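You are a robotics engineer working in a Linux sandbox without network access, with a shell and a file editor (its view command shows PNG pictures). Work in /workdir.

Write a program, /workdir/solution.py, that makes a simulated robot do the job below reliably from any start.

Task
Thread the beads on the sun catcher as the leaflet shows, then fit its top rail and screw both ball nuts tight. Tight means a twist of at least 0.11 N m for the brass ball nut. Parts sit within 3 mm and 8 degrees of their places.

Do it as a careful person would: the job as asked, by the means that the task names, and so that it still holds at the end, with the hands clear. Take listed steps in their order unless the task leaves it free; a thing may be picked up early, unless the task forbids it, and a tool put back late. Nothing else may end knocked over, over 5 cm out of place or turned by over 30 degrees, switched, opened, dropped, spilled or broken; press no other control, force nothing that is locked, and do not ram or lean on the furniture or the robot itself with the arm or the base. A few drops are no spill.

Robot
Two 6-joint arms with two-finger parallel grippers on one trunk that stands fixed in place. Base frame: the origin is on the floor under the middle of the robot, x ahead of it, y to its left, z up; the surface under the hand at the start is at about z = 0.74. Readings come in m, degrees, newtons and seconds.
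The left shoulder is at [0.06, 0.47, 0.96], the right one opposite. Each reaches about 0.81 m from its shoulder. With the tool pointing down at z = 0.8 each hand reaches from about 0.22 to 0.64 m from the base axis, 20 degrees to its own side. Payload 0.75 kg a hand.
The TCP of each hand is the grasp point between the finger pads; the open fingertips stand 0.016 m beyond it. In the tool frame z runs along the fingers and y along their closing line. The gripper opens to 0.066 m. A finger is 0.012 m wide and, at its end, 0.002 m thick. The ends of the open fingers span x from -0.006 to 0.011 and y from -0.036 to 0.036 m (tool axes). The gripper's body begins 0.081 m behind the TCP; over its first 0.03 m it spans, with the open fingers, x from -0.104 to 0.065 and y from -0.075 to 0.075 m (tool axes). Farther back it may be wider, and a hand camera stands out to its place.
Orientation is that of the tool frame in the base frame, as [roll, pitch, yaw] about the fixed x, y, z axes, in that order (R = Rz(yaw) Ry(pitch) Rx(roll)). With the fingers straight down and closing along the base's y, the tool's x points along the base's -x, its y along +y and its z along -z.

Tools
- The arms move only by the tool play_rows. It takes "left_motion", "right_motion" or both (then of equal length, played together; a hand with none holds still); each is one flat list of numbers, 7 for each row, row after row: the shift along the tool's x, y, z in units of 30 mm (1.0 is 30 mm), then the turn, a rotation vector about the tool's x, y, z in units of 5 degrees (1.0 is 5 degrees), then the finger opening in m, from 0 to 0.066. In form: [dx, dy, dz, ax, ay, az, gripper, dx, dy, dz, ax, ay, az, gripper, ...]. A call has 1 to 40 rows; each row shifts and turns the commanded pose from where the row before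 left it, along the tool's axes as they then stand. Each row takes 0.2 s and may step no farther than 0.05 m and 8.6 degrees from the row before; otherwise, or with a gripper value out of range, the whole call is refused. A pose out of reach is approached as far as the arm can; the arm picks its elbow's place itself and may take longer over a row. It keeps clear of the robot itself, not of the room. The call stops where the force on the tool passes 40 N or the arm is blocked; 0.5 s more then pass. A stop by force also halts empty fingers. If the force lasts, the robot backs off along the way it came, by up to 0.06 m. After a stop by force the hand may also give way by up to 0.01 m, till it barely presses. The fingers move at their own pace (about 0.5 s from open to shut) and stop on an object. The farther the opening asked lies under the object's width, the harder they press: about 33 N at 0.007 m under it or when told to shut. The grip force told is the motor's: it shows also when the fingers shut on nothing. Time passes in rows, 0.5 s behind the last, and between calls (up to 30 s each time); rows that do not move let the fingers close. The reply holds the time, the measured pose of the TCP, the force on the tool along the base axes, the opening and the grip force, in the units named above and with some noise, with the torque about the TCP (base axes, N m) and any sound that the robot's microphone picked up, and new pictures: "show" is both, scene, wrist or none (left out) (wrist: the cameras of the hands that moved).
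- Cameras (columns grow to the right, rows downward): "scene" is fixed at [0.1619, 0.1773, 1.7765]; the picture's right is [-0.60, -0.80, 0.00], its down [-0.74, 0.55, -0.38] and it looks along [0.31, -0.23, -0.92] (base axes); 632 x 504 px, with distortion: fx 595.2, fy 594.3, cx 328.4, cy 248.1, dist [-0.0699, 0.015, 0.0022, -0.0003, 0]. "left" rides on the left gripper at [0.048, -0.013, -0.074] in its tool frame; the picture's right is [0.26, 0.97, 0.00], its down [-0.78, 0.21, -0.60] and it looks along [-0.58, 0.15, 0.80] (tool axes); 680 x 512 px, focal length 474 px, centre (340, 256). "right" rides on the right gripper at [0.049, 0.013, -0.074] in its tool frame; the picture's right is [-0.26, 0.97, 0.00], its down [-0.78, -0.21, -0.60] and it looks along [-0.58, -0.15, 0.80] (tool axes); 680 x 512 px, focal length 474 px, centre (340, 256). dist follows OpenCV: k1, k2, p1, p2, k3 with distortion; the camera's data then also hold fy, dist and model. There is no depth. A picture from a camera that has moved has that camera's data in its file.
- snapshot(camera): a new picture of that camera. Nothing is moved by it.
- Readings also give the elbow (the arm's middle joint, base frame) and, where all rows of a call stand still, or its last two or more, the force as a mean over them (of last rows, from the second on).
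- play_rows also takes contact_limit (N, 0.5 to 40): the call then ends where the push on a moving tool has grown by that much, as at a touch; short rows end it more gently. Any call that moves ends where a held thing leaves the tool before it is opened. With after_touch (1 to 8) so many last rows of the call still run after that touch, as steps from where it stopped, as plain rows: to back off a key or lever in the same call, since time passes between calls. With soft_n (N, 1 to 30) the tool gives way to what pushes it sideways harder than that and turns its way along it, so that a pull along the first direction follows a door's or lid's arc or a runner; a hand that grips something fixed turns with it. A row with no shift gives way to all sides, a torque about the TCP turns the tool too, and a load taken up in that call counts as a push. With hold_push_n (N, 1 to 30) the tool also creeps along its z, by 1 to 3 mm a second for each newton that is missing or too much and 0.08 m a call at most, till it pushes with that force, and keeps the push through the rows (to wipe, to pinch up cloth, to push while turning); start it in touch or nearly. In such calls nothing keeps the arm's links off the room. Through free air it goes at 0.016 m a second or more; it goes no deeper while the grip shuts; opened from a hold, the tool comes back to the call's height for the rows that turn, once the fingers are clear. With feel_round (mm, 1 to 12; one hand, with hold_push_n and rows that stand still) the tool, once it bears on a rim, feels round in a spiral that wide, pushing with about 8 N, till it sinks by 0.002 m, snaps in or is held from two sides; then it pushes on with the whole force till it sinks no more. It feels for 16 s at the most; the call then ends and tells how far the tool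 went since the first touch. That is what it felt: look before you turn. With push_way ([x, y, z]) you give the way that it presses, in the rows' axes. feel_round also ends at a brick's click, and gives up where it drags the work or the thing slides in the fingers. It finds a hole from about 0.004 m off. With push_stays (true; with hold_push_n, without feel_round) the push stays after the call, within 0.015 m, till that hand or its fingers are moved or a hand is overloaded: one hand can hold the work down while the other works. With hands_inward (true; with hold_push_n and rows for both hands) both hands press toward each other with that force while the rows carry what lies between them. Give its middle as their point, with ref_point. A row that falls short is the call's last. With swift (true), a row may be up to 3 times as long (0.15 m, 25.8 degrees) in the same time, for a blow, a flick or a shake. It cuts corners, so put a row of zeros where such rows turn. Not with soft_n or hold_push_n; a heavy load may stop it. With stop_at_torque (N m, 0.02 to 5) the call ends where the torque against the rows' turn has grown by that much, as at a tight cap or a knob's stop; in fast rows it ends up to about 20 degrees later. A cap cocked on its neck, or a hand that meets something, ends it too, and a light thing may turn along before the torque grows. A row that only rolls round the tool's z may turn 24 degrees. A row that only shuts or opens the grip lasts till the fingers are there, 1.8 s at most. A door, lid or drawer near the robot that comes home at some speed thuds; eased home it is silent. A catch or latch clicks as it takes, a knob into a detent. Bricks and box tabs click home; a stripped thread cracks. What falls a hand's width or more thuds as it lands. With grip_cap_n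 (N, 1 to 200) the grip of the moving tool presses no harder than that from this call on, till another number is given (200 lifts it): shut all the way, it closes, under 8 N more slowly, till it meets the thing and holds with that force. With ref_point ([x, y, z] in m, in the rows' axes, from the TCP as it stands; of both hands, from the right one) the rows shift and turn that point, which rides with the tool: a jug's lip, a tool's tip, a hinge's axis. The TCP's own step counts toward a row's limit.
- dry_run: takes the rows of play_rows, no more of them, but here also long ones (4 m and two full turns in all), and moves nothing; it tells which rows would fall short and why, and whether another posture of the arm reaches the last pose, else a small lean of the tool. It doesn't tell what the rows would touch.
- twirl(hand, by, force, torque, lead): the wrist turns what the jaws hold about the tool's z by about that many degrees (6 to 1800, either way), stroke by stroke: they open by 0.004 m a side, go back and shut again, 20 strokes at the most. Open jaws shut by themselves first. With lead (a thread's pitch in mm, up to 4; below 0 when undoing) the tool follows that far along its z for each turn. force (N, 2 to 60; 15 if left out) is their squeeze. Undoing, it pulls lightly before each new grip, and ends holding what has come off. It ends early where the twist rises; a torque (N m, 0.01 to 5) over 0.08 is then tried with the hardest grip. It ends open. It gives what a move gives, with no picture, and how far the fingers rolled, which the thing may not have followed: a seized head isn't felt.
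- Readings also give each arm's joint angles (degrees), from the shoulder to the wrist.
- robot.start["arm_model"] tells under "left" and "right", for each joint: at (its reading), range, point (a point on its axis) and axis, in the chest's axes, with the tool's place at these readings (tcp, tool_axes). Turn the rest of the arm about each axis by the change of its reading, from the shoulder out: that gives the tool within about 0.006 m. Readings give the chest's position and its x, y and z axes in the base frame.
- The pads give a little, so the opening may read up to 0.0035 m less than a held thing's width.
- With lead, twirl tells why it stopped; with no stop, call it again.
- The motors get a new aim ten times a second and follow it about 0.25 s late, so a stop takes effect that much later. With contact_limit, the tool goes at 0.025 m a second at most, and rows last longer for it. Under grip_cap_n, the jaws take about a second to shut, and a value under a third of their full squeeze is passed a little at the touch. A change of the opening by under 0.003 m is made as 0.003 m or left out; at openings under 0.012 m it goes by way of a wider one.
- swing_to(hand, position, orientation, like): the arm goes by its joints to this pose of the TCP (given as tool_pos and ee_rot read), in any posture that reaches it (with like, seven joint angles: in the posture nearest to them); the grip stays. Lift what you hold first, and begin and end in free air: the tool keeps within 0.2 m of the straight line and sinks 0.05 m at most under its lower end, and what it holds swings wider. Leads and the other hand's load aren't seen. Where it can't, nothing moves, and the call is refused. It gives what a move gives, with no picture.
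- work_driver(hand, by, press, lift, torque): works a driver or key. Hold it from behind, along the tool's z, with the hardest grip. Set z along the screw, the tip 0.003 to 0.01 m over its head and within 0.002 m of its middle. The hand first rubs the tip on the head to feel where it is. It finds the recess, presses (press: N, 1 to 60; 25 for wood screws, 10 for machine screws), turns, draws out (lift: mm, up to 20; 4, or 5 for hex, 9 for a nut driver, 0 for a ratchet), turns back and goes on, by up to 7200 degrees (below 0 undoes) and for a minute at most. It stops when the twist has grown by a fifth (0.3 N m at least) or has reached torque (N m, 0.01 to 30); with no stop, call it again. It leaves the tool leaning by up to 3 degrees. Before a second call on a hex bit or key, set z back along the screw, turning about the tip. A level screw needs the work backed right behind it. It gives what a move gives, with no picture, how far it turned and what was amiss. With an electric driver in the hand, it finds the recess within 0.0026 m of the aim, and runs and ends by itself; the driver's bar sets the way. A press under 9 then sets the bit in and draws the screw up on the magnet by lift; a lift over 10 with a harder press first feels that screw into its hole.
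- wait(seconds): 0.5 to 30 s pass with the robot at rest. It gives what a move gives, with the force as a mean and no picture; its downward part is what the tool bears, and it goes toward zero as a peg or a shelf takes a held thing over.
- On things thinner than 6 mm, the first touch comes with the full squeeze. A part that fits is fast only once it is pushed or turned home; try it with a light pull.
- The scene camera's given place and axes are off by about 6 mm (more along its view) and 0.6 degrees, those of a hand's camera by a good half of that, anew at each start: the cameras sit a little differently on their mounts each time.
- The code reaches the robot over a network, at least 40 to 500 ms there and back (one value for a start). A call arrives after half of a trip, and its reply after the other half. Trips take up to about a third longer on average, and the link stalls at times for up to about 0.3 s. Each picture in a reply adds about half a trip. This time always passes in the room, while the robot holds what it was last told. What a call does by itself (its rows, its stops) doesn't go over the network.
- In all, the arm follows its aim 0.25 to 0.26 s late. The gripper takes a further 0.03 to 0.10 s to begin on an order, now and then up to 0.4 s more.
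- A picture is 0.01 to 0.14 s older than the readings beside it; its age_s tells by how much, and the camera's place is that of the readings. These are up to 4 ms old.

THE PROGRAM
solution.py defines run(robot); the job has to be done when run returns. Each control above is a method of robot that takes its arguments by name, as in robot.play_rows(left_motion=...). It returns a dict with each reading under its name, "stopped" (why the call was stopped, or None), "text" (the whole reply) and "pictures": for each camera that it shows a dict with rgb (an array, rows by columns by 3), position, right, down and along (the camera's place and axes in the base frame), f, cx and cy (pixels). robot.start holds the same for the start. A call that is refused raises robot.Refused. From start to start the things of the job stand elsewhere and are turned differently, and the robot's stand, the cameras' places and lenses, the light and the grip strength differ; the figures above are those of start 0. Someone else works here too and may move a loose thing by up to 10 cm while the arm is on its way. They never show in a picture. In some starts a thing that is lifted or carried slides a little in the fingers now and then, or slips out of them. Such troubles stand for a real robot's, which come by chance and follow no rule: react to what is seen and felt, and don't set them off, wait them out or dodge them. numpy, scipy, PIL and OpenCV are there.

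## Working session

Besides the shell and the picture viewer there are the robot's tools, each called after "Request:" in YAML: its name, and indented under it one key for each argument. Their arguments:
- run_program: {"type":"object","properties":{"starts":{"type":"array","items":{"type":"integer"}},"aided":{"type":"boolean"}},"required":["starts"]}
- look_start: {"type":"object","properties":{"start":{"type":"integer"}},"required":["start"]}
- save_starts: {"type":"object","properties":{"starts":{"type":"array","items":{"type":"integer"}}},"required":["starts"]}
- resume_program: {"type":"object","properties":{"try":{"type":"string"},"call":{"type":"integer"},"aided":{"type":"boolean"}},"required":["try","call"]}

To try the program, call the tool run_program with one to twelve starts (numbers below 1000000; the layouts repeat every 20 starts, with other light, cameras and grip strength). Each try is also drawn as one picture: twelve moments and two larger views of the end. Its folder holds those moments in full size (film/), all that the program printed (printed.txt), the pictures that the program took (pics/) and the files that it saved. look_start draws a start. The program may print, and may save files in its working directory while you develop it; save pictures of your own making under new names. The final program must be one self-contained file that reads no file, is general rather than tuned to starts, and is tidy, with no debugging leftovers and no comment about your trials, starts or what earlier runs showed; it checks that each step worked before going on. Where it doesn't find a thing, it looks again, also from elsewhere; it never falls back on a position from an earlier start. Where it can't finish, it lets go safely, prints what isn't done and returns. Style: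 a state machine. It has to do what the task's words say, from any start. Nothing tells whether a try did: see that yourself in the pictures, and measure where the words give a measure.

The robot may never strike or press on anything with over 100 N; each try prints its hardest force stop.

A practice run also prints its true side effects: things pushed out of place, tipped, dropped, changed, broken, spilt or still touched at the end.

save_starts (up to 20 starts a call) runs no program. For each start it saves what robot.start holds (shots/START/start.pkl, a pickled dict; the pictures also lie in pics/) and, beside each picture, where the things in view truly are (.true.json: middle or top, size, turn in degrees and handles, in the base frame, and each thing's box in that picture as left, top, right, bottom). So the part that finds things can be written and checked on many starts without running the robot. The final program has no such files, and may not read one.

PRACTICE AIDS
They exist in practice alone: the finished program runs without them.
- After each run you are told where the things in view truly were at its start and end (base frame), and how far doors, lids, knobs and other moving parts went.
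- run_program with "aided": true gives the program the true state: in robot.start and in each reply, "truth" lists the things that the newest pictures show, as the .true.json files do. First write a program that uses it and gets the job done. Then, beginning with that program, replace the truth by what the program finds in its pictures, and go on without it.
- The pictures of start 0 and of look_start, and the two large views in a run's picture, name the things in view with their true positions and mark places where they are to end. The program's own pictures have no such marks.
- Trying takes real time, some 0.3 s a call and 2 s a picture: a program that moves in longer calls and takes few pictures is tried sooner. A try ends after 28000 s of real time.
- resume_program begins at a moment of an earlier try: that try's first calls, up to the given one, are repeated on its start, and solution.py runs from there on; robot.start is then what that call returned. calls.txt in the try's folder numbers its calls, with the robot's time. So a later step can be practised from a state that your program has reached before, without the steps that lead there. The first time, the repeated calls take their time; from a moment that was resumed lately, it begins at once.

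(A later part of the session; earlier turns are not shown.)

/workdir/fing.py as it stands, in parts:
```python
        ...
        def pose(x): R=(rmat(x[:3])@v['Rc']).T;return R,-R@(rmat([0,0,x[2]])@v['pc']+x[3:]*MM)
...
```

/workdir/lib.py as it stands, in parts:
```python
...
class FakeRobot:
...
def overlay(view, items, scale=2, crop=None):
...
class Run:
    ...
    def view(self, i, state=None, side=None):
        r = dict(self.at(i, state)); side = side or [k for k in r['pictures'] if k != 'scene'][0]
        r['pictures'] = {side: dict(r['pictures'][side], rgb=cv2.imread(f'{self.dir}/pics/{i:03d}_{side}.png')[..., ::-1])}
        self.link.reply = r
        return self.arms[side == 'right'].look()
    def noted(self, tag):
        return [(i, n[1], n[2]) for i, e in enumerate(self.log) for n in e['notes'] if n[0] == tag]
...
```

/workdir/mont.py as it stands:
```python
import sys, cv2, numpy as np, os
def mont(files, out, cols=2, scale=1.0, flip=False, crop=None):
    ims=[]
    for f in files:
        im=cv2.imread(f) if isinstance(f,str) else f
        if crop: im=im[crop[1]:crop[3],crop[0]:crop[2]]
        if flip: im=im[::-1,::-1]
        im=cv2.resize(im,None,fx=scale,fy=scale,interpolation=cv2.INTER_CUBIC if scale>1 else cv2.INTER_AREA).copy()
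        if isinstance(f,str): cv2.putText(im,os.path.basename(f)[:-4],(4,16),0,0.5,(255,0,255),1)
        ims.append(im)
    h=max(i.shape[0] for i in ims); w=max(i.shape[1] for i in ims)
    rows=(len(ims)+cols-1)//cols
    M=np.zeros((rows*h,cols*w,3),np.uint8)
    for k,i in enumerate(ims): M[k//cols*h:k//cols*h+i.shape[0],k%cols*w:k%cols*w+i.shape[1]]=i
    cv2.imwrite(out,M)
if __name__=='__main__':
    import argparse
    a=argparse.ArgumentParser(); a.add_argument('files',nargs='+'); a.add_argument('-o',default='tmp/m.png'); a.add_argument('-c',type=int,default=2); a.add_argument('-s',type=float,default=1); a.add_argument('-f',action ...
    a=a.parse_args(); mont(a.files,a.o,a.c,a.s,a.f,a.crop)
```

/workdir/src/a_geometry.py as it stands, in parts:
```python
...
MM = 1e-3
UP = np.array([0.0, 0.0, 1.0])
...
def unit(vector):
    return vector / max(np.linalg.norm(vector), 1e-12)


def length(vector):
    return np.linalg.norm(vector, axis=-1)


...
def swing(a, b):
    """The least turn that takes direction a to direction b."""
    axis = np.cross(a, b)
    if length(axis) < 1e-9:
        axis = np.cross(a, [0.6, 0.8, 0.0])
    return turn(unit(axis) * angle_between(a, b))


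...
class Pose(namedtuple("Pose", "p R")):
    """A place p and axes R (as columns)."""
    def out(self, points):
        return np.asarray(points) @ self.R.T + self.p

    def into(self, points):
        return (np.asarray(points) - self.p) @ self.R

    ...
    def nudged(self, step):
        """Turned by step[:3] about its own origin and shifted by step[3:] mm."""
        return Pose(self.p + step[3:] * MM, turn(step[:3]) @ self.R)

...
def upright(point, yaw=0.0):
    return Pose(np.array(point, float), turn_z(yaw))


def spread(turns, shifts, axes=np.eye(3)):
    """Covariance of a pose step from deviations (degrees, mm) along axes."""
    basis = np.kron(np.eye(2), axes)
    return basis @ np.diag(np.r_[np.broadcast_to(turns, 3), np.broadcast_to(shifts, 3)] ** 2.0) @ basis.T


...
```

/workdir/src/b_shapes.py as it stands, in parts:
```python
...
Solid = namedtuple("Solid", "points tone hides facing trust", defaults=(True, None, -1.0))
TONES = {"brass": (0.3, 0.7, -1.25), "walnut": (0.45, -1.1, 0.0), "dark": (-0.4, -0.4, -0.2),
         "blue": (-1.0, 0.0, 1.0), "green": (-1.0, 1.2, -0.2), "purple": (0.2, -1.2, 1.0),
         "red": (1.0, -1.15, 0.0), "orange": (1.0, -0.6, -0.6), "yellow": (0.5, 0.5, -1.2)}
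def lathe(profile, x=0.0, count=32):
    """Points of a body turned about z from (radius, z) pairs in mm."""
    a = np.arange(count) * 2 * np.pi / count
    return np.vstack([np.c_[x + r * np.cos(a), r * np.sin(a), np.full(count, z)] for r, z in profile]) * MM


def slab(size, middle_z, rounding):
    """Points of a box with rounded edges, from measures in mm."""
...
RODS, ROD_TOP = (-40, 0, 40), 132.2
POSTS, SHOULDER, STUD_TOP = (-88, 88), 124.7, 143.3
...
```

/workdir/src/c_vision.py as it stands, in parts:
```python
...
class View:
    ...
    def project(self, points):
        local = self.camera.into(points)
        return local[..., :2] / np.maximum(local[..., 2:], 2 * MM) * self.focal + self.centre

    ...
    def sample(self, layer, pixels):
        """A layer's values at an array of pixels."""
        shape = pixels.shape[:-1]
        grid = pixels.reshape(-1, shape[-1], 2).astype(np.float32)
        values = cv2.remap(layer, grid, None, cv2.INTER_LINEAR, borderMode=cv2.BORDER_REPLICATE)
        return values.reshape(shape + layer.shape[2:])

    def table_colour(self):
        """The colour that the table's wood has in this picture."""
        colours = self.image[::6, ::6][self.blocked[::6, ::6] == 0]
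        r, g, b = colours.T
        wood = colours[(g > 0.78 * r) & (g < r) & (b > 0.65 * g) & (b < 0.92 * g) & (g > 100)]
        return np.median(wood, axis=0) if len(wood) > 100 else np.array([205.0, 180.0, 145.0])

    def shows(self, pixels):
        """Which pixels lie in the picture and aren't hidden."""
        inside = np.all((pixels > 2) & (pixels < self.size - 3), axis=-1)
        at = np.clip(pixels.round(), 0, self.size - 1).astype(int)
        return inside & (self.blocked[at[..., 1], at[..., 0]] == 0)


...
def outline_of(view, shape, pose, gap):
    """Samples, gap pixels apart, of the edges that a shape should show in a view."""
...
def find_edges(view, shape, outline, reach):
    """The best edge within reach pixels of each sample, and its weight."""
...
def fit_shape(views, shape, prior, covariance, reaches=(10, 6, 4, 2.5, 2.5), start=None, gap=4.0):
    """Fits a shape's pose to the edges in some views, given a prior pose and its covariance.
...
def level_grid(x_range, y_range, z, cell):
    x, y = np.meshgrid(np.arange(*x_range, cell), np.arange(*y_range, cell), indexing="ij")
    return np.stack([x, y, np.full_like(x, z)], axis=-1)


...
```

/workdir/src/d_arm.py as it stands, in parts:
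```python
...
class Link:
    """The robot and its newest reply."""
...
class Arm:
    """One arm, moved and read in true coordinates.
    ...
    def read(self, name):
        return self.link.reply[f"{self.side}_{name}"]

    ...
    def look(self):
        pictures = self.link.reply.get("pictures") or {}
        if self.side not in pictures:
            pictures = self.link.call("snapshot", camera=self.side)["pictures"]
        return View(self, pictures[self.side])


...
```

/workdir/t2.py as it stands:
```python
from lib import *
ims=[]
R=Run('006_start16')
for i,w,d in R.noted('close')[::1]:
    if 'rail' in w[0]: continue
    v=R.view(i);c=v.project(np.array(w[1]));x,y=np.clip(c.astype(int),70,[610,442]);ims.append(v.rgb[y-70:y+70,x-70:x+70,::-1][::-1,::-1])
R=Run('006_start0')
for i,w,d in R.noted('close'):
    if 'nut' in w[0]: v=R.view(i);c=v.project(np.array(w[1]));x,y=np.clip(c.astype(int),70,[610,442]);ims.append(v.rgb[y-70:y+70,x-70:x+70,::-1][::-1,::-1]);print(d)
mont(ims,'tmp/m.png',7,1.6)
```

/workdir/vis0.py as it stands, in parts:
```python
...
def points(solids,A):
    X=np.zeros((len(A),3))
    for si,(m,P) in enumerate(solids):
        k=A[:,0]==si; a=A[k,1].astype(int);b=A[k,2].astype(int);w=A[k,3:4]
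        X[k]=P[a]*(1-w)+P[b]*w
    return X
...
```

View /workdir/tmp/m.png

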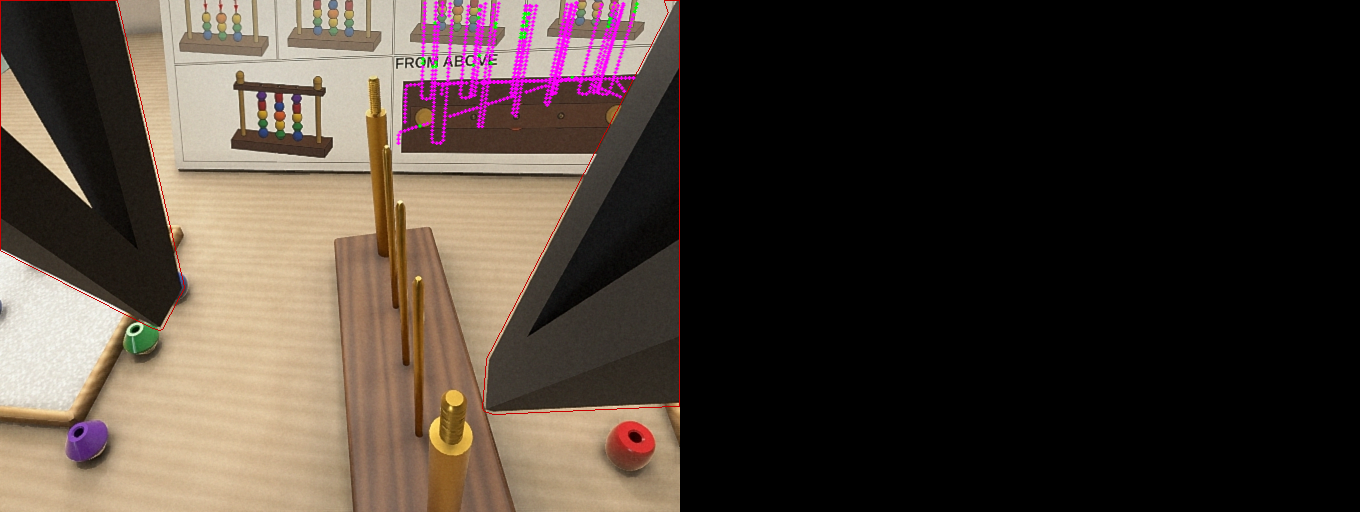

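```bash
cd /workdir; ls runs/006_start16/pics | grep png | tr '\n' ' '; echo; ls runs/006_start4/pics | grep png | wc -l; ls runs/006_start0/pics | grep png | wc -l;  sed -n '1,8p' runs/006_start16/calls.txt
```

```text
000_left.png 000_right.png 000_scene.png 002_left.png 004_left.png 005_left.png 007_left.png 008_left.png 010_left.png 011_left.png 012_left.png 015_right.png 017_right.png 018_right.png 020_right.png 021_right.png 023_right.png 024_right.png 026_right.png 029_left.png 030_left.png 031_left.png 033_left.png 034_left.png 036_left.png 038_left.png 042_right.png 043_right.png 044_right.png 046_right.png 047_right.png 049_right.png 051_right.png 053_right.png 054_right.png 056_right.png 058_right.png 059_right.png 061_right.png 063_right.png 064_right.png 066_right.png 067_right.png 069_right.png 070_right.png 072_right.png 073_right.png 075_right.png 
49
51
1 2.0 s play_rows
2 5.3 s play_rows
3 8.7 s play_rows
4 10.5 s play_rows
5 14.2 s play_rows
6 17.7 s play_rows
7 20.1 s play_rows
8 22.6 s play_rows
```

```bash
cd /workdir; python - <<'E'
s=open('lib.py').read()
s=s.replace("cv2.imread(f'{self.dir}/pics/{i:03d}_{side}.png')","cv2.imread(self.file(i, side))")
s=s.replace("    def noted(","""    def file(self, i, side):
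        return sorted(glob.glob(f'{self.dir}/pics/*_{side}.png'), key=lambda f: int(os.path.basename(f).split('_')[0]))[sum(side in e['reply']['pictures'] for e in self.log[:i])]
    def noted(""")
open('lib.py','w').write(s)
E
python t2.py
```

```text
{'t': {'name': 'brass ball nut', 'centre': [0.496, -0.293, 0.754], 'size': [0.019, 0.019, 0.026], 'yaw': -86.0, 'tilt': 88, 'foot_top_z': [0.744, 0.764]}}
{'t': {'name': 'brass ball nut', 'centre': [0.496, -0.293, 0.754], 'size': [0.019, 0.019, 0.026], 'yaw': -86.0, 'tilt': 88, 'foot_top_z': [0.744, 0.764]}}
{'t': {'name': 'brass ball nut', 'centre': [0.496, -0.293, 0.754], 'size': [0.019, 0.019, 0.026], 'yaw': -86.0, 'tilt': 88, 'foot_top_z': [0.744, 0.764]}}
```

View /workdir/tmp/m.png

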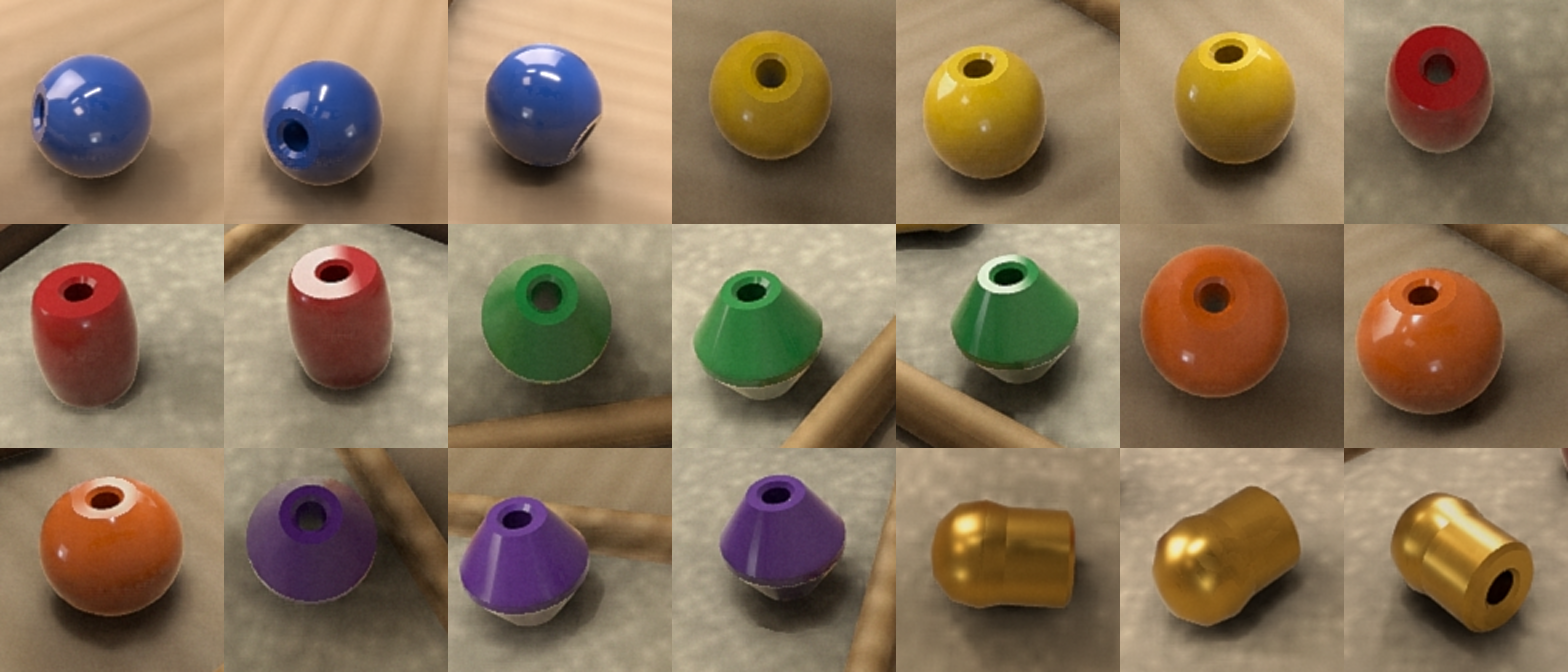

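```bash
cd /workdir; cat > t2.py <<'E'
from lib import *
ims=[]
for name in['006_start0','006_start4','006_start11','006_start16']:
    R=Run(name);V=[R.view(i) for i,w,d in R.noted('survey')]
    G=level_grid((0.2,0.8),(-0.62,0.48),0.747,0.0015);S=[]
    for v in V:
        px=v.project(G);c=v.sample(v.image,px)/v.table_colour()*[190,165,130];c[~v.shows(px)]=np.nan;S.append(c)
    M=np.nan_to_num(np.nanmedian(S,0));ims.append(np.clip(M,0,255).astype(np.uint8)[::-1,::-1,::-1])
mont(ims,'tmp/m.png',2,1)
E
python t2.py 2>/dev/null
```

```text
(no output)
```

View /workdir/tmp/m.png

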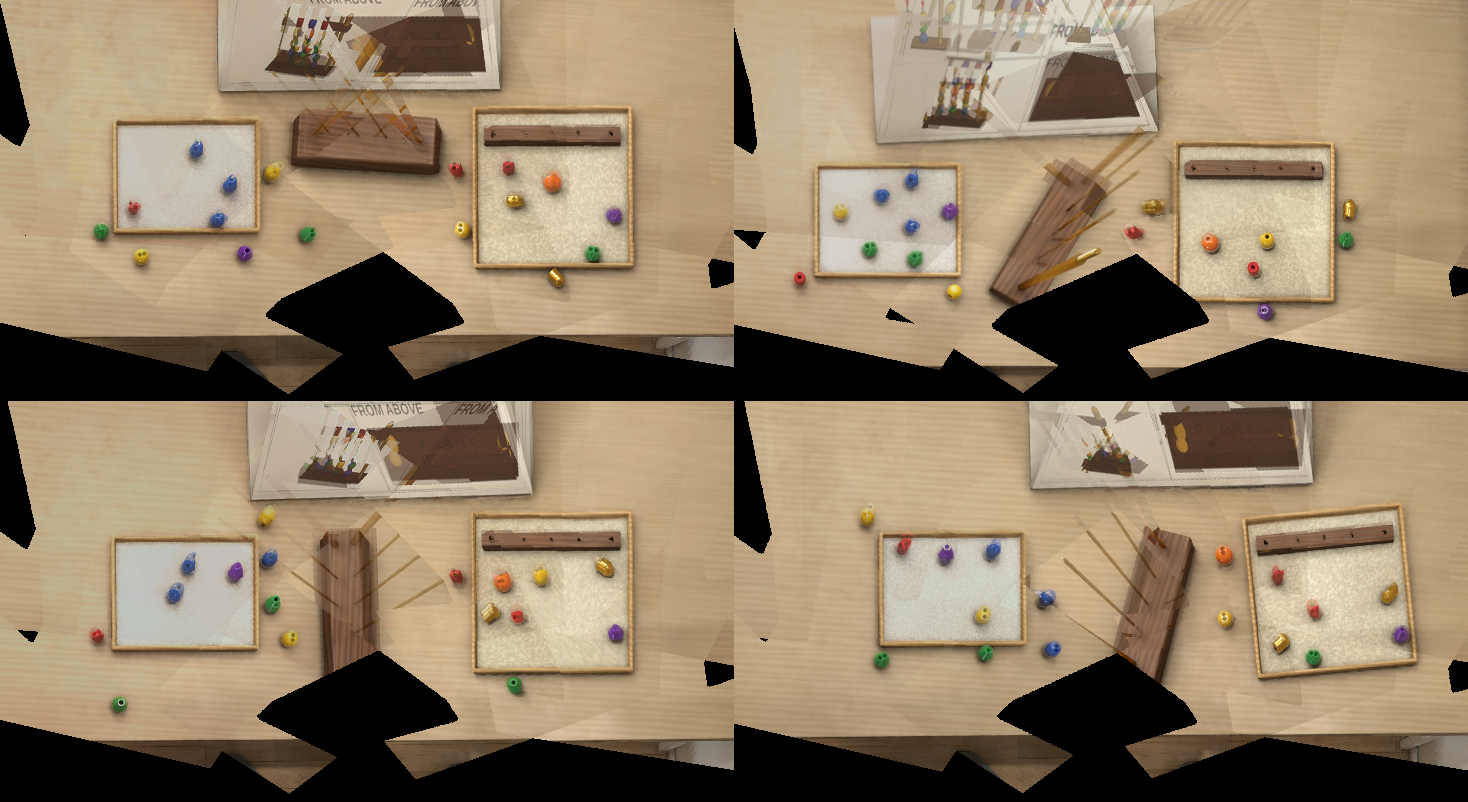

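```bash
cd /workdir; cat >> src/b_shapes.py <<'E'


def opening_mark(radius, z, tone, x=0.0):
    """The dark mouth of a hole; it faces up if z is positive."""
    tone = -0.5 * np.array(tone) + 0.7 * np.array(TONES["dark"])
    return Solid(lathe([(radius, z)], x, 24), tuple(tone), False, UP * np.sign(z))


def bead_shape(colour, profile):
    """A bead about its middle, from the profile of its upper half."""
    body = Solid(lathe(profile + [(r, -z) for r, z in profile], count=48), TONES[colour])
    return [body] + [opening_mark(2.75, z, TONES[colour]) for z in (9.3, -9.3)]


def arc(radius, height, low, high, middle=0.0):
    """A profile along an ellipse about z = middle."""
    angles = np.linspace(np.arcsin((low - middle) / height), np.arcsin((high - middle) / height), 12)
    return [(radius * np.cos(a), middle + height * np.sin(a)) for a in angles]


BALL = arc(11.5, 11.5, 0, 10)
BICONE = [(12.0, 1.0), (5.4, 10)]
BARREL = [(10 - 2.0 * (z / 10) ** 2, z) for z in range(0, 11, 2)]
SHAPES = {"blue": bead_shape("blue", BALL), "yellow": bead_shape("yellow", BALL),
          "orange": bead_shape("orange", arc(13.5, 10.9, 0, 10)), "red": bead_shape("red", BARREL),
          "green": bead_shape("green", BICONE), "purple": bead_shape("purple", BICONE),
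          "nut": [Solid(lathe(arc(9.5, 9.5, -2, 13, 3.5), count=48), TONES["brass"]),
                  Solid(lathe([(7.9, -13), (8.5, -12.4), (8.5, 0)], count=48), TONES["brass"]),
                  opening_mark(3.0, -12.5, TONES["brass"])],
          "rail": [Solid(slab((204, 22, 10), 0, 1.5), TONES["walnut"], True, None, -3 * MM)]
          + [opening_mark(3.5 if x in POSTS else 2.5, 5, (0, 0, 0), x) for x in POSTS + RODS]}
E
cat > t2.py <<'E'
from lib import *
import itertools,collections
res=collections.defaultdict(list);ims=[]
for name in['006_start0','006_start4','006_start11','006_start16']:
    R=Run(name);N=R.noted('close')
    for key,g in itertools.groupby(N,lambda n:(n[1][0],tuple(n[1][1]))):
        g=list(g);t=g[0][2]['t'];kind='nut' if 'nut' in key[0] else 'rail' if 'rail' in key[0] else key[0].split()[1]
        if len(g)<2 or (t['tilt']>5 and kind!='nut'): continue
        V=[R.view(i) for i,w,d in g];sh=SHAPES[kind];P=upright(key[1],t['yaw'] if kind=='rail' else 0)
        if kind=='nut': P=Pose(P.p,swing(UP,unit(np.array([-.05,1,.05]))))
        f=fit_shape(V,sh,P,spread(8 if kind in('nut','rail') else .1,5),(24,16,10,6,4,2.5,2.5))
        print(name,kind,(f.pose.p-key[1])/MM,f.pose.axis,f.found,f.expected)
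        if name=='006_start0' and kind in('nut','green','rail'): ims+=[overlay(v,[(sh,f.pose)],3,(v.project(f.pose.p),65)) for v in V]
        for v in V:
            o=outline_of(v,sh,f.pose,2);e,w=find_edges(v,sh,o,4);d=v.camera.into(f.pose.out(o.points))[:,2]
            m=np.sum((e-o.pixels)*o.normals,1)*d/v.focal/MM
            for z,k,mm,ww in zip(o.points[:,2]/MM,o.piece,m,w):
                if ww>.5: res[kind,k,round(z/2.5)*2.5].append(mm)
for kk,g in itertools.groupby(sorted(res),lambda k:k[:2]):
    print(kk,' '.join('%g:%.2f(%d)'%(k[2],np.median(res[k]),len(res[k])) for k in g if len(res[k])>8))
mont(ims,'tmp/m.png',3,.9)
E
python t2.py 2>/dev/null
```

```text
006_start0 blue [-1.22  1.86 -1.  ] [0. 0. 1.] [36. 21.  0.] [190.  40.   0.]
006_start0 yellow [0. 0. 0.] [0. 0. 1.] [0. 0. 0.] [193.  41.   0.]
006_start0 red [ 0.31  1.34 -0.67] [ 0. -0.  1.] [16. 18.  0.] [190.  41.   0.]
006_start0 green [ 2.37  0.14 -0.73] [0. 0. 1.] [39. 17.  0.] [188.  40.   0.]
006_start0 orange [ 1.78  1.11 -0.8 ] [0. 0. 1.] [49. 16.  0.] [214.  40.   0.]
006_start0 purple [ 2.41  0.79 -1.05] [ 0. -0.  1.] [35. 18.  0.] [186.  40.   0.]
006_start0 rail [ 1.07  1.99 -0.1 ] [-0.1  -0.    0.99] [293.  22.  10.  14.  21.  20.] [359.  25.  25.  19.  30.  31.]
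006_start0 nut [1.   1.1  0.04] [-0.05  1.    0.01] [38. 29.  9.] [93. 99. 14.]
006_start4 blue [ 2.48  0.1  -1.41] [-0. -0.  1.] [18. 20.  0.] [193.  41.   0.]
006_start4 yellow [ 1.47  0.33 -1.88] [-0.  0.  1.] [53. 17.  0.] [190.  41.   0.]
006_start4 green [ 0.69 -0.59 -1.93] [-0. -0.  1.] [37. 16.  0.] [188.  40.   0.]
006_start4 orange [ 2.    0.72 -1.59] [ 0. -0.  1.] [66. 16.  0.] [212.  40.   0.]
006_start4 purple [ 1.15  1.26 -1.71] [0. 0. 1.] [37. 20.  0.] [188.  41.   0.]
006_start11 blue [-6.28  2.02 -0.7 ] [-0. -0.  1.] [29. 14.  0.] [188.  39.   0.]
006_start11 yellow [-3.37  2.16 -1.9 ] [-0. -0.  1.] [61. 17.  0.] [195.  42.   0.]
006_start11 red [-4.34  2.46 -1.96] [-0.  0.  1.] [35. 23.  0.] [190.  41.   0.]
006_start11 green [-3.45  2.55 -1.71] [ 0. -0.  1.] [42. 22.  0.] [193.  41.   0.]
006_start11 orange [-4.25  2.48 -1.62] [ 0. -0.  1.] [60. 16.  0.] [220.  41.   0.]
006_start11 purple [-3.02  0.76 -1.63] [0. 0. 1.] [42. 18.  0.] [191.  42.   0.]
006_start16 yellow [ 2.77  2.91 -0.69] [0. 0. 1.] [16. 27.  0.] [195.  42.   0.]
006_start16 red [ 3.67  2.86 -0.6 ] [ 0. -0.  1.] [19. 24.  0.] [193.  42.   0.]
006_start16 green [ 4.89  1.63 -1.44] [ 0. -0.  1.] [28. 20.  0.] [193.  42.   0.]
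006_start16 orange [ 3.    3.64 -0.71] [-0.  0.  1.] [40. 22.  0.] [222.  42.   0.]
006_start16 purple [ 6.15  1.61 -0.75] [-0. -0.  1.] [32. 19.  0.] [191.  41.   0.]
006_start16 rail [ 4.23  2.74 -0.03] [-0.08 -0.    1.  ] [300.  18.  17.  13.  19.  26.] [372.  19.  23.  20.  30.  30.]
('blue', np.int64(0)) -5:-0.06(13) -2.5:-0.15(29) 0:-0.06(36) 2.5:-0.20(21) 5:-0.09(25) 7.5:-0.16(79) 10:-0.14(47)
('blue', np.int64(1)) 10:-0.05(167)
('green', np.int64(0)) 0:-0.15(314) 2.5:-0.06(13) 5:-0.07(11) 7.5:-0.16(19) 10:-0.05(121)
('green', np.int64(1)) 10:-0.14(236)
('nut', np.int64(0)) 2.5:-0.33(20) 5:-0.21(20) 7.5:-0.13(33) 10:-0.26(32) 12.5:-0.32(28)
('nut', np.int64(1)) -12.5:-0.31(79) -10:-0.16(16) -7.5:-0.15(17) -5:-0.17(17) -2.5:-0.11(9)
('nut', np.int64(2)) -12.5:-0.10(24)
('orange', np.int64(0)) -7.5:-0.40(58) -5:-0.28(51) -2.5:-0.13(126) 0:-0.19(126) 2.5:-0.37(66) 5:-0.19(78) 7.5:-0.07(203)
('orange', np.int64(1)) 10:-0.10(259)
('purple', np.int64(0)) -2.5:-0.75(9) 0:-0.19(342) 2.5:-0.14(11) 5:-0.20(22) 7.5:-0.20(20) 10:-0.04(113)
('purple', np.int64(1)) 10:-0.12(223)
('rail', np.int64(0)) 2.5:0.07(513) 5:0.08(775)
('rail', np.int64(1)) 5:-0.09(80)
('rail', np.int64(2)) 5:-0.16(85)
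('rail', np.int64(3)) 5:0.27(72)
('rail', np.int64(4)) 5:0.21(107)
('rail', np.int64(5)) 5:0.21(105)
('red', np.int64(0)) 0:-0.55(10) 5:-0.44(19) 7.5:-0.34(45) 10:-0.14(177)
('red', np.int64(1)) 10:-0.07(192)
('yellow', np.int64(0)) -7.5:-0.46(38) -5:-0.31(24) -2.5:0.01(81) 0:-0.11(63) 2.5:-0.32(32) 5:-0.10(35) 7.5:-0.18(99) 10:-0.11(26)
('yellow', np.int64(1)) 10:-0.12(214)
```

View /workdir/tmp/m.png

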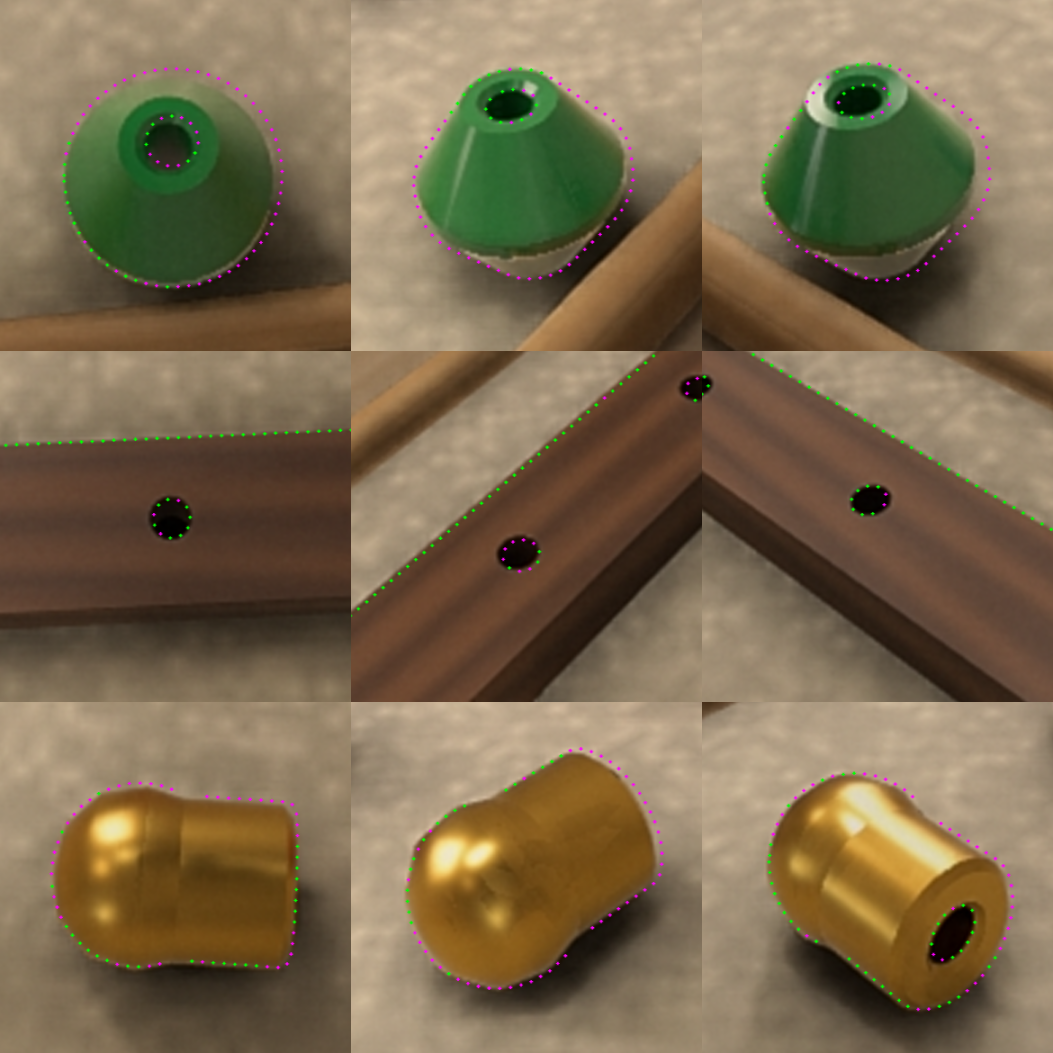

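```bash
cd /workdir; cat > prof.py <<'E'
from lib import *
import itertools,collections
from scipy.optimize import least_squares
def bead(colour,profile,h,hr,hz): return [Solid(lathe(profile+[(r,-z) for r,z in profile],count=48),TONES[colour])]+[opening_mark(hr,z,TONES[colour]) for z in(hz,-hz)]
MODEL={'round':(lambda c,p:bead(c,arc(p[0],p[1],0,p[2]),p[2],p[3],p[4]),[11.1,11.2,9.9,2.5,9.3]),
 'orange':(lambda c,p:bead(c,arc(p[0],p[1],0,p[2]),p[2],p[3],p[4]),[13.1,10.9,9.9,2.5,9.3]),
 'bicone':(lambda c,p:bead(c,[(p[0],p[1]),(p[5],p[2])],p[2],p[3],p[4]),[11.5,1,9.9,2.5,9.3,5.2]),
 'red':(lambda c,p:bead(c,[(p[0]-p[1]*(z/p[2])**2,z) for z in np.linspace(0,p[2],6)],p[2],p[3],p[4]),[9.4,1.8,9.9,2.5,9.3]),
 'nut':(lambda c,p:[Solid(lathe(arc(p[0],p[0],-2,12.8-1e-6,12.8-p[0]),count=48),TONES['brass']),Solid(lathe([(p[1]-.6,p[2]),(p[1],p[2]+.6),(p[1],0)],count=48),TONES['brass']),opening_mark(p[3],p[4],TONES['brass'])],[9.2,8.1,-12.8,3,-12.3]),
 'rail':(lambda c,p:[Solid(slab((p[0],p[1],10),0,1.5),TONES['walnut'],True,None,-3*MM)]+[opening_mark(p[2] if x in POSTS else p[3],5,(0,0,0),x) for x in POSTS+RODS],[204,22,3.4,2.7])}
KIND={'blue':'round','yellow':'round','green':'bicone','purple':'bicone'}
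G=collections.defaultdict(list)
for name in['006_start0','006_start4','006_start11','006_start16']:
    R=Run(name);N=R.noted('close')
    for key,g in itertools.groupby(N,lambda n:(n[1][0],tuple(n[1][1]))):
        g=list(g);t=g[0][2]['t'];kind='nut' if 'nut' in key[0] else 'rail' if 'rail' in key[0] else key[0].split()[1]
        if len(g)<3 or (t['tilt']>5 and kind!='nut') or (name,kind)==('006_start0','yellow'): continue
        P=upright(key[1],t['yaw'] if kind=='rail' else 0)
        if kind=='nut': P=Pose(P.p,swing(UP,unit(np.array([-.05,1,.05]))))
        G[KIND.get(kind,kind)].append([kind,[R.view(i) for i,w,d in g],P,np.array(key[1]),name])
for m,items in G.items():
    mk,p=MODEL[m];p=np.array(p,float);p0=p.copy()
    for it in range(5):
        A=[];b=[];n=len(p);tot=np.zeros(2)
        for item in items:
            kind,V,P,c,name=item;sh=mk(kind,p);rot=8 if m=='nut' else 3 if m=='rail' else .01
            f=fit_shape(V,sh,P,spread(rot,5),(24,16,10,6,4,4) if it==0 else (6,4,4));item[2]=P=f.pose;tot+=f.found[0],f.expected[0]
            rows=[];rs=[]
            for v in V:
                o=outline_of(v,sh,P,2);e,w=find_edges(v,sh,o,5);miss=np.sum((o.pixels-e)*o.normals,1);J=[]
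                def sup(sh,P): 
                    px=[v.project(P.out(s.points)) for s in sh];return np.array([np.max(px[k]@nn) for k,nn in zip(o.piece,o.normals)])
                s0=sup(sh,P)
                for k in range(n): J.append((sup(mk(kind,p+np.eye(n)[k]*.02),P)-s0)/.02)
                for k in range(6): J.append((sup(sh,P.nudged(np.eye(6)[k]*.02))-s0)/.02*(k>2 or rot>1))
                ww=np.sqrt(w/(1+(miss/1.5)**2));rows.append(np.array(J).T*ww[:,None]);rs.append(miss*ww)
            J=np.vstack(rows);r=np.concatenate(rs);Q=J[:,n:];Pj=lambda X:X-Q@np.linalg.solve(Q.T@Q+np.eye(6)*.01,Q.T@X)
            A.append(Pj(J[:,:n]));b.append(Pj(r))
        A=np.vstack(A);b=np.concatenate(b);W=np.eye(n)*4
        if m not in('nut','rail'): W[2,2]=1e4
        p=p-np.linalg.solve(A.T@A+W,A.T@b+W@(p-p0))
    print(m,p,'rms',np.sqrt(np.mean(b**2)).round(2),tot,[round((i[2].p-i[3])[2]/MM,1) for i in items])
E
python prof.py 2>&1 | tail
```

```text
round [10.54 11.29  9.9   2.58  9.16] rms 0.46 [ 803. 1077.] [np.float64(-0.2), np.float64(-1.2), np.float64(-1.0), np.float64(0.3), np.float64(-1.2), np.float64(-0.3)]
red [9.13 1.83 9.9  2.55 9.1 ] rms 0.41 [393. 537.] [np.float64(-0.3), np.float64(-1.3), np.float64(-0.4)]
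bicone [11.48 -0.05  9.9   2.56  9.    5.09] rms 0.46 [ 945. 1448.] [np.float64(-0.2), np.float64(-0.5), np.float64(-1.2), np.float64(-1.4), np.float64(-1.1), np.float64(-0.5), np.float64(-0.5), np.float64(-0.1)]
orange [12.63 11.04  9.9   2.54  9.1 ] rms 0.42 [652. 830.] [np.float64(-0.2), np.float64(-0.9), np.float64(-0.6), np.float64(-0.3)]
rail [204.11  22.13   3.47   2.76] rms 0.34 [667. 731.] [np.float64(-0.0), np.float64(-0.1)]
nut [  9.11   8.18 -12.45   3.14 -11.96] rms 0.49 [62. 90.] [np.float64(-0.1)]
```

```bash
cd /workdir; python - <<'E'
s=open('src/b_shapes.py').read()
s=s.replace("[opening_mark(2.75, z, TONES[colour]) for z in (9.3, -9.3)]","[opening_mark(2.56, z, TONES[colour]) for z in (9.1, -9.1)]")
a=s.index('BALL = arc')
s=s[:a]+'''# The loose parts about their middles. Beads and nuts have z along their holes, the rail has x along its length.
BALL = arc(10.55, 11.3, 0, 9.9)
BICONE = [(11.35, 0.4), (5.1, 9.9)]
BARREL = [(9.13 - 1.83 * (z / 9.9) ** 2, z) for z in np.linspace(0, 9.9, 6)]
RAIL = (204, 22, 10)
SHAPES = {"blue": bead_shape("blue", BALL), "yellow": bead_shape("yellow", BALL),
          "orange": bead_shape("orange", arc(12.63, 11.04, 0, 9.9)), "red": bead_shape("red", BARREL),
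          "green": bead_shape("green", BICONE), "purple": bead_shape("purple", BICONE),
          "nut": [Solid(lathe(arc(9.1, 9.11, -2, 12.6, 3.5), count=48), TONES["brass"]),
                  Solid(lathe([(7.6, -12.65), (8.2, -12.05), (8.2, 0)], count=48), TONES["brass"]),
                  opening_mark(3.14, -12.15, TONES["brass"])],
          "rail": [Solid(slab(RAIL, 0, 1.5), TONES["walnut"], True, None, -3 * MM)]
          + [opening_mark(3.47 if x in POSTS else 2.76, 5, (0, 0, 0), x) for x in POSTS + RODS]}
'''
open('src/b_shapes.py','w').write(s)
E
cat > t2.py <<'E'
from lib import *
import json,collections
S=collections.defaultdict(list);TC=[]
def hsv(c): return cv2.cvtColor(np.float32(c).reshape(-1,1,3),cv2.COLOR_RGB2HSV)[:,0]
for s in range(20):
    st=pickle.load(open(f'shots/{s}/start.pkl','rb'));link=Link(FakeRobot(st))
    for side in('left','right'):
        v=Arm(link,side).look();tc=v.table_colour();TC.append(tc)
        T=json.load(open(f'shots/{s}/pics/000_{side}.true.json'));T=T if isinstance(T,list) else T['things']
        for t in T:
            if 'bead' not in t['name'] and 'nut' not in t['name']: continue
            b=t['box'];x,y=(b[0]+b[2])//2,(b[1]+b[3])//2;r=int(min(b[2]-b[0],b[3]-b[1])*.28)
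            if r<3 or not v.shows(np.array([[x-r,y-r],[x+r,y+r],[x-r,y+r],[x+r,y-r]])).all(): continue
            c=v.image[y-r:y+r+1,x-r:x+r+1].reshape(-1,3)/tc*[.8,.7,.55]
            h=hsv(c);h[:,0]=(h[:,0]+30)%360-30;S[t['name'].split()[1]].append(np.percentile(h,[20,50,80],axis=0).T.ravel())
for name in['006_start0','006_start4','006_start11','006_start16']:
    R=Run(name)
    P={'006_start0':[(.496,-.293),(.384,-.357)],'006_start4':[(.488,-.151),(.485,-.443)],'006_start11':[(.481,-.256),(.549,-.428)],'006_start16':[(.435,-.342),(.51,-.504)]}[name]
    for i,w,d in R.noted('survey'):
        v=R.view(i);tc=v.table_colour();TC.append(tc)
        for p in P:
            px=v.project(np.array([*p,.753]));x,y=px.astype(int);r=6
            if not v.shows(np.array([[x-r,y-r],[x+r,y+r],[x-r,y+r],[x+r,y-r]])).all(): continue
            c=v.image[y-r:y+r+1,x-r:x+r+1].reshape(-1,3)/tc*[.8,.7,.55]
            h=hsv(c);h[:,0]=(h[:,0]+30)%360-30;S['nut'].append(np.percentile(h,[20,50,80],axis=0).T.ravel())
print(np.percentile(TC,[0,10,50,90,100],axis=0))
for k,a in S.items():
    a=np.array(a);print(k,len(a),'hue',np.percentile(a[:,1],[2,10,50,90,98]),'h20/80',np.median(a[:,0]).round(),np.median(a[:,2]).round(),'sat',np.percentile(a[:,4],[2,10,50,90]),'val',np.percentile(a[:,7],[2,10,50,90,98]))
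E
python t2.py 2>&1 | tail -20
```

```text
Traceback (most recent call last):
  File "/workdir/t2.py", line 12, in <module>
    b=t['box'];x,y=(b[0]+b[2])//2,(b[1]+b[3])//2;r=int(min(b[2]-b[0],b[3]-b[1])*.28)
      ~^^^^^^^
KeyError: 'box'
```

```bash
cd /workdir; head -c 500 shots/3/pics/000_left.true.json; echo; python - <<'E'
import json
T=json.load(open('/workdir/shots/3/pics/000_left.true.json'));print(type(T),T[1] if isinstance(T,list) else T.keys())
E
```

```text
{"time_s": 0.0, "things": [{"name": "sun catcher frame", "centre": [0.411, -0.082, 0.812], "size": [0.22, 0.07, 0.144], "yaw": -142.0, "tilt": 0, "foot_top_z": [0.74, 0.884], "box": [0, 0, 286, 340]}, {"name": "big blue round bead", "centre": [0.416, 0.2, 0.755], "size": [0.023, 0.023, 0.02], "yaw": -90.0, "tilt": 0, "foot_top_z": [0.745, 0.765], "box": [490, 207, 504, 227]}, {"name": "big green bicone bead", "centre": [0.368, 0.143, 0.755], "size": [0.024, 0.024, 0.02], "yaw": -111.0, "tilt": 0
<class 'dict'> dict_keys(['time_s', 'things'])
```

```bash
cd /workdir; sed -i "s/if 'bead' not in t\['name'\] and 'nut' not in t\['name'\]: continue/if 'bead' not in t['name'] or 'box' not in t: continue/" t2.py; python t2.py 2>&1 | tail -20
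```

```text
[[146.  122.   91. ]
 [174.  151.  116. ]
 [203.5 177.5 142. ]
 [241.7 209.  166.9]
 [254.  238.  200. ]]
blue 47 hue [221.25 221.54 222.29 223.71 224.29] h20/80 221.0 224.0 sat [0.45 0.51 0.61 0.64] val [0.54 0.56 0.59 0.64 0.71]
green 49 hue [112.43 119.1  124.89 126.88 127.66] h20/80 121.0 127.0 sat [0.46 0.5  0.55 0.58] val [0.41 0.44 0.49 0.59 0.67]
purple 34 hue [274.99 275.85 277.98 280.87 283.14] h20/80 276.0 279.0 sat [0.39 0.47 0.53 0.57] val [0.42 0.45 0.52 0.61 0.63]
yellow 44 hue [43.51 44.74 45.96 48.93 52.28] h20/80 44.0 50.0 sat [0.48 0.67 0.77 0.83] val [0.77 0.8  0.85 0.95 1.  ]
red 33 hue [ 1.3   1.42  2.27  5.63 12.69] h20/80 1.0 6.0 sat [0.27 0.57 0.7  0.73] val [0.49 0.56 0.76 0.93 1.03]
orange 20 hue [22.4  22.49 23.81 25.17 29.09] h20/80 22.0 25.0 sat [0.65 0.72 0.77 0.81] val [0.81 0.85 0.94 0.98 1.  ]
nut 18 hue [37.06 37.56 39.98 41.85 42.47] h20/80 38.0 47.0 sat [0.59 0.64 0.75 0.79] val [0.54 0.57 0.71 0.99 1.  ]
```

```bash
cd /workdir; cat > t2.py <<'E'
from lib import *
st=pickle.load(open('shots/0/start.pkl','rb'));c=st['pictures']['scene']
K=np.array([[c['f'],0,c['cx']],[0,c['fy'],c['cy']],[0,0,1]]);Rm=np.c_[c['right'],c['down'],c['along']];p=np.array(c['position'])
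def ray(u): return Rm@np.r_[cv2.undistortPoints(np.float32([[u]]),K,np.array(c['dist']))[0,0],1]
r=ray((181,244));b=p+r*(.742-p[2])/r[2];print(b*1000)
r=ray((96,110));t=p+r*(b[1]-p[1])/r[1];print(t*1000,length(t-b),np.degrees(np.arctan2(t[2]-b[2],t[0]-b[0])))
# rim profile across the near rim of the right tray, for mosaics at several heights
R=Run('006_start0');V=[R.view(i) for i,w,d in R.noted('survey')+R.noted('close')]
from scipy.optimize import least_squares
for y,x0 in((-.30,.40),(-.40,.637),(.22,.452),(.22,.617)):
    rows=[]
    for v in V:
        xs=np.arange(-.018,.018,.0002);G=np.stack(np.broadcast_arrays(x0+xs[None],y+np.linspace(-.01,.01,21)[:,None],.748),-1);px=v.project(G)
        if not v.shows(px).all(): continue
        col=v.sample(v.image,px).mean(0);f=(col[:,0]-col[:,2])/col[:,0];m=f>(f.max()+max(f[:10].mean(),f[-10:].mean()))/2
        k=np.flatnonzero(m);cam=v.camera.p
        rows.append((cam[0],cam[2],x0+xs[k[0]],x0+xs[k[-1]]))
    rows=np.array(rows)
    def res(q):
        out=[]
        for cx,cz,a,b in rows:
            for e,s in((a,1),(b,-1)):
                d=unit(np.array([e-cx,.748-cz]));n=np.array([-d[1],d[0]]);out.append(((np.array(q[:2])*MM-[cx,cz])@n*s-q[2]*MM)/MM)
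        return out
    s=least_squares(res,[x0/MM,746,4],loss='soft_l1',f_scale=.4);print(len(rows),s.x,np.median(np.abs(s.fun)))
E
python t2.py 2>&1 | tail -20
```

```text
[679.9  137.38 742.  ]
[ 803.68  137.38 1033.14] 0.31636623191684693 66.96654888849541
1 [399.93 745.96   2.88] 2.1397720481337174e-06
14 [634.37 748.43   3.94] 0.37421945946331514
4 [451.34 748.47   3.14] 0.17916387875579726
9 [614.57 750.51   3.27] 0.6830532380698093
```

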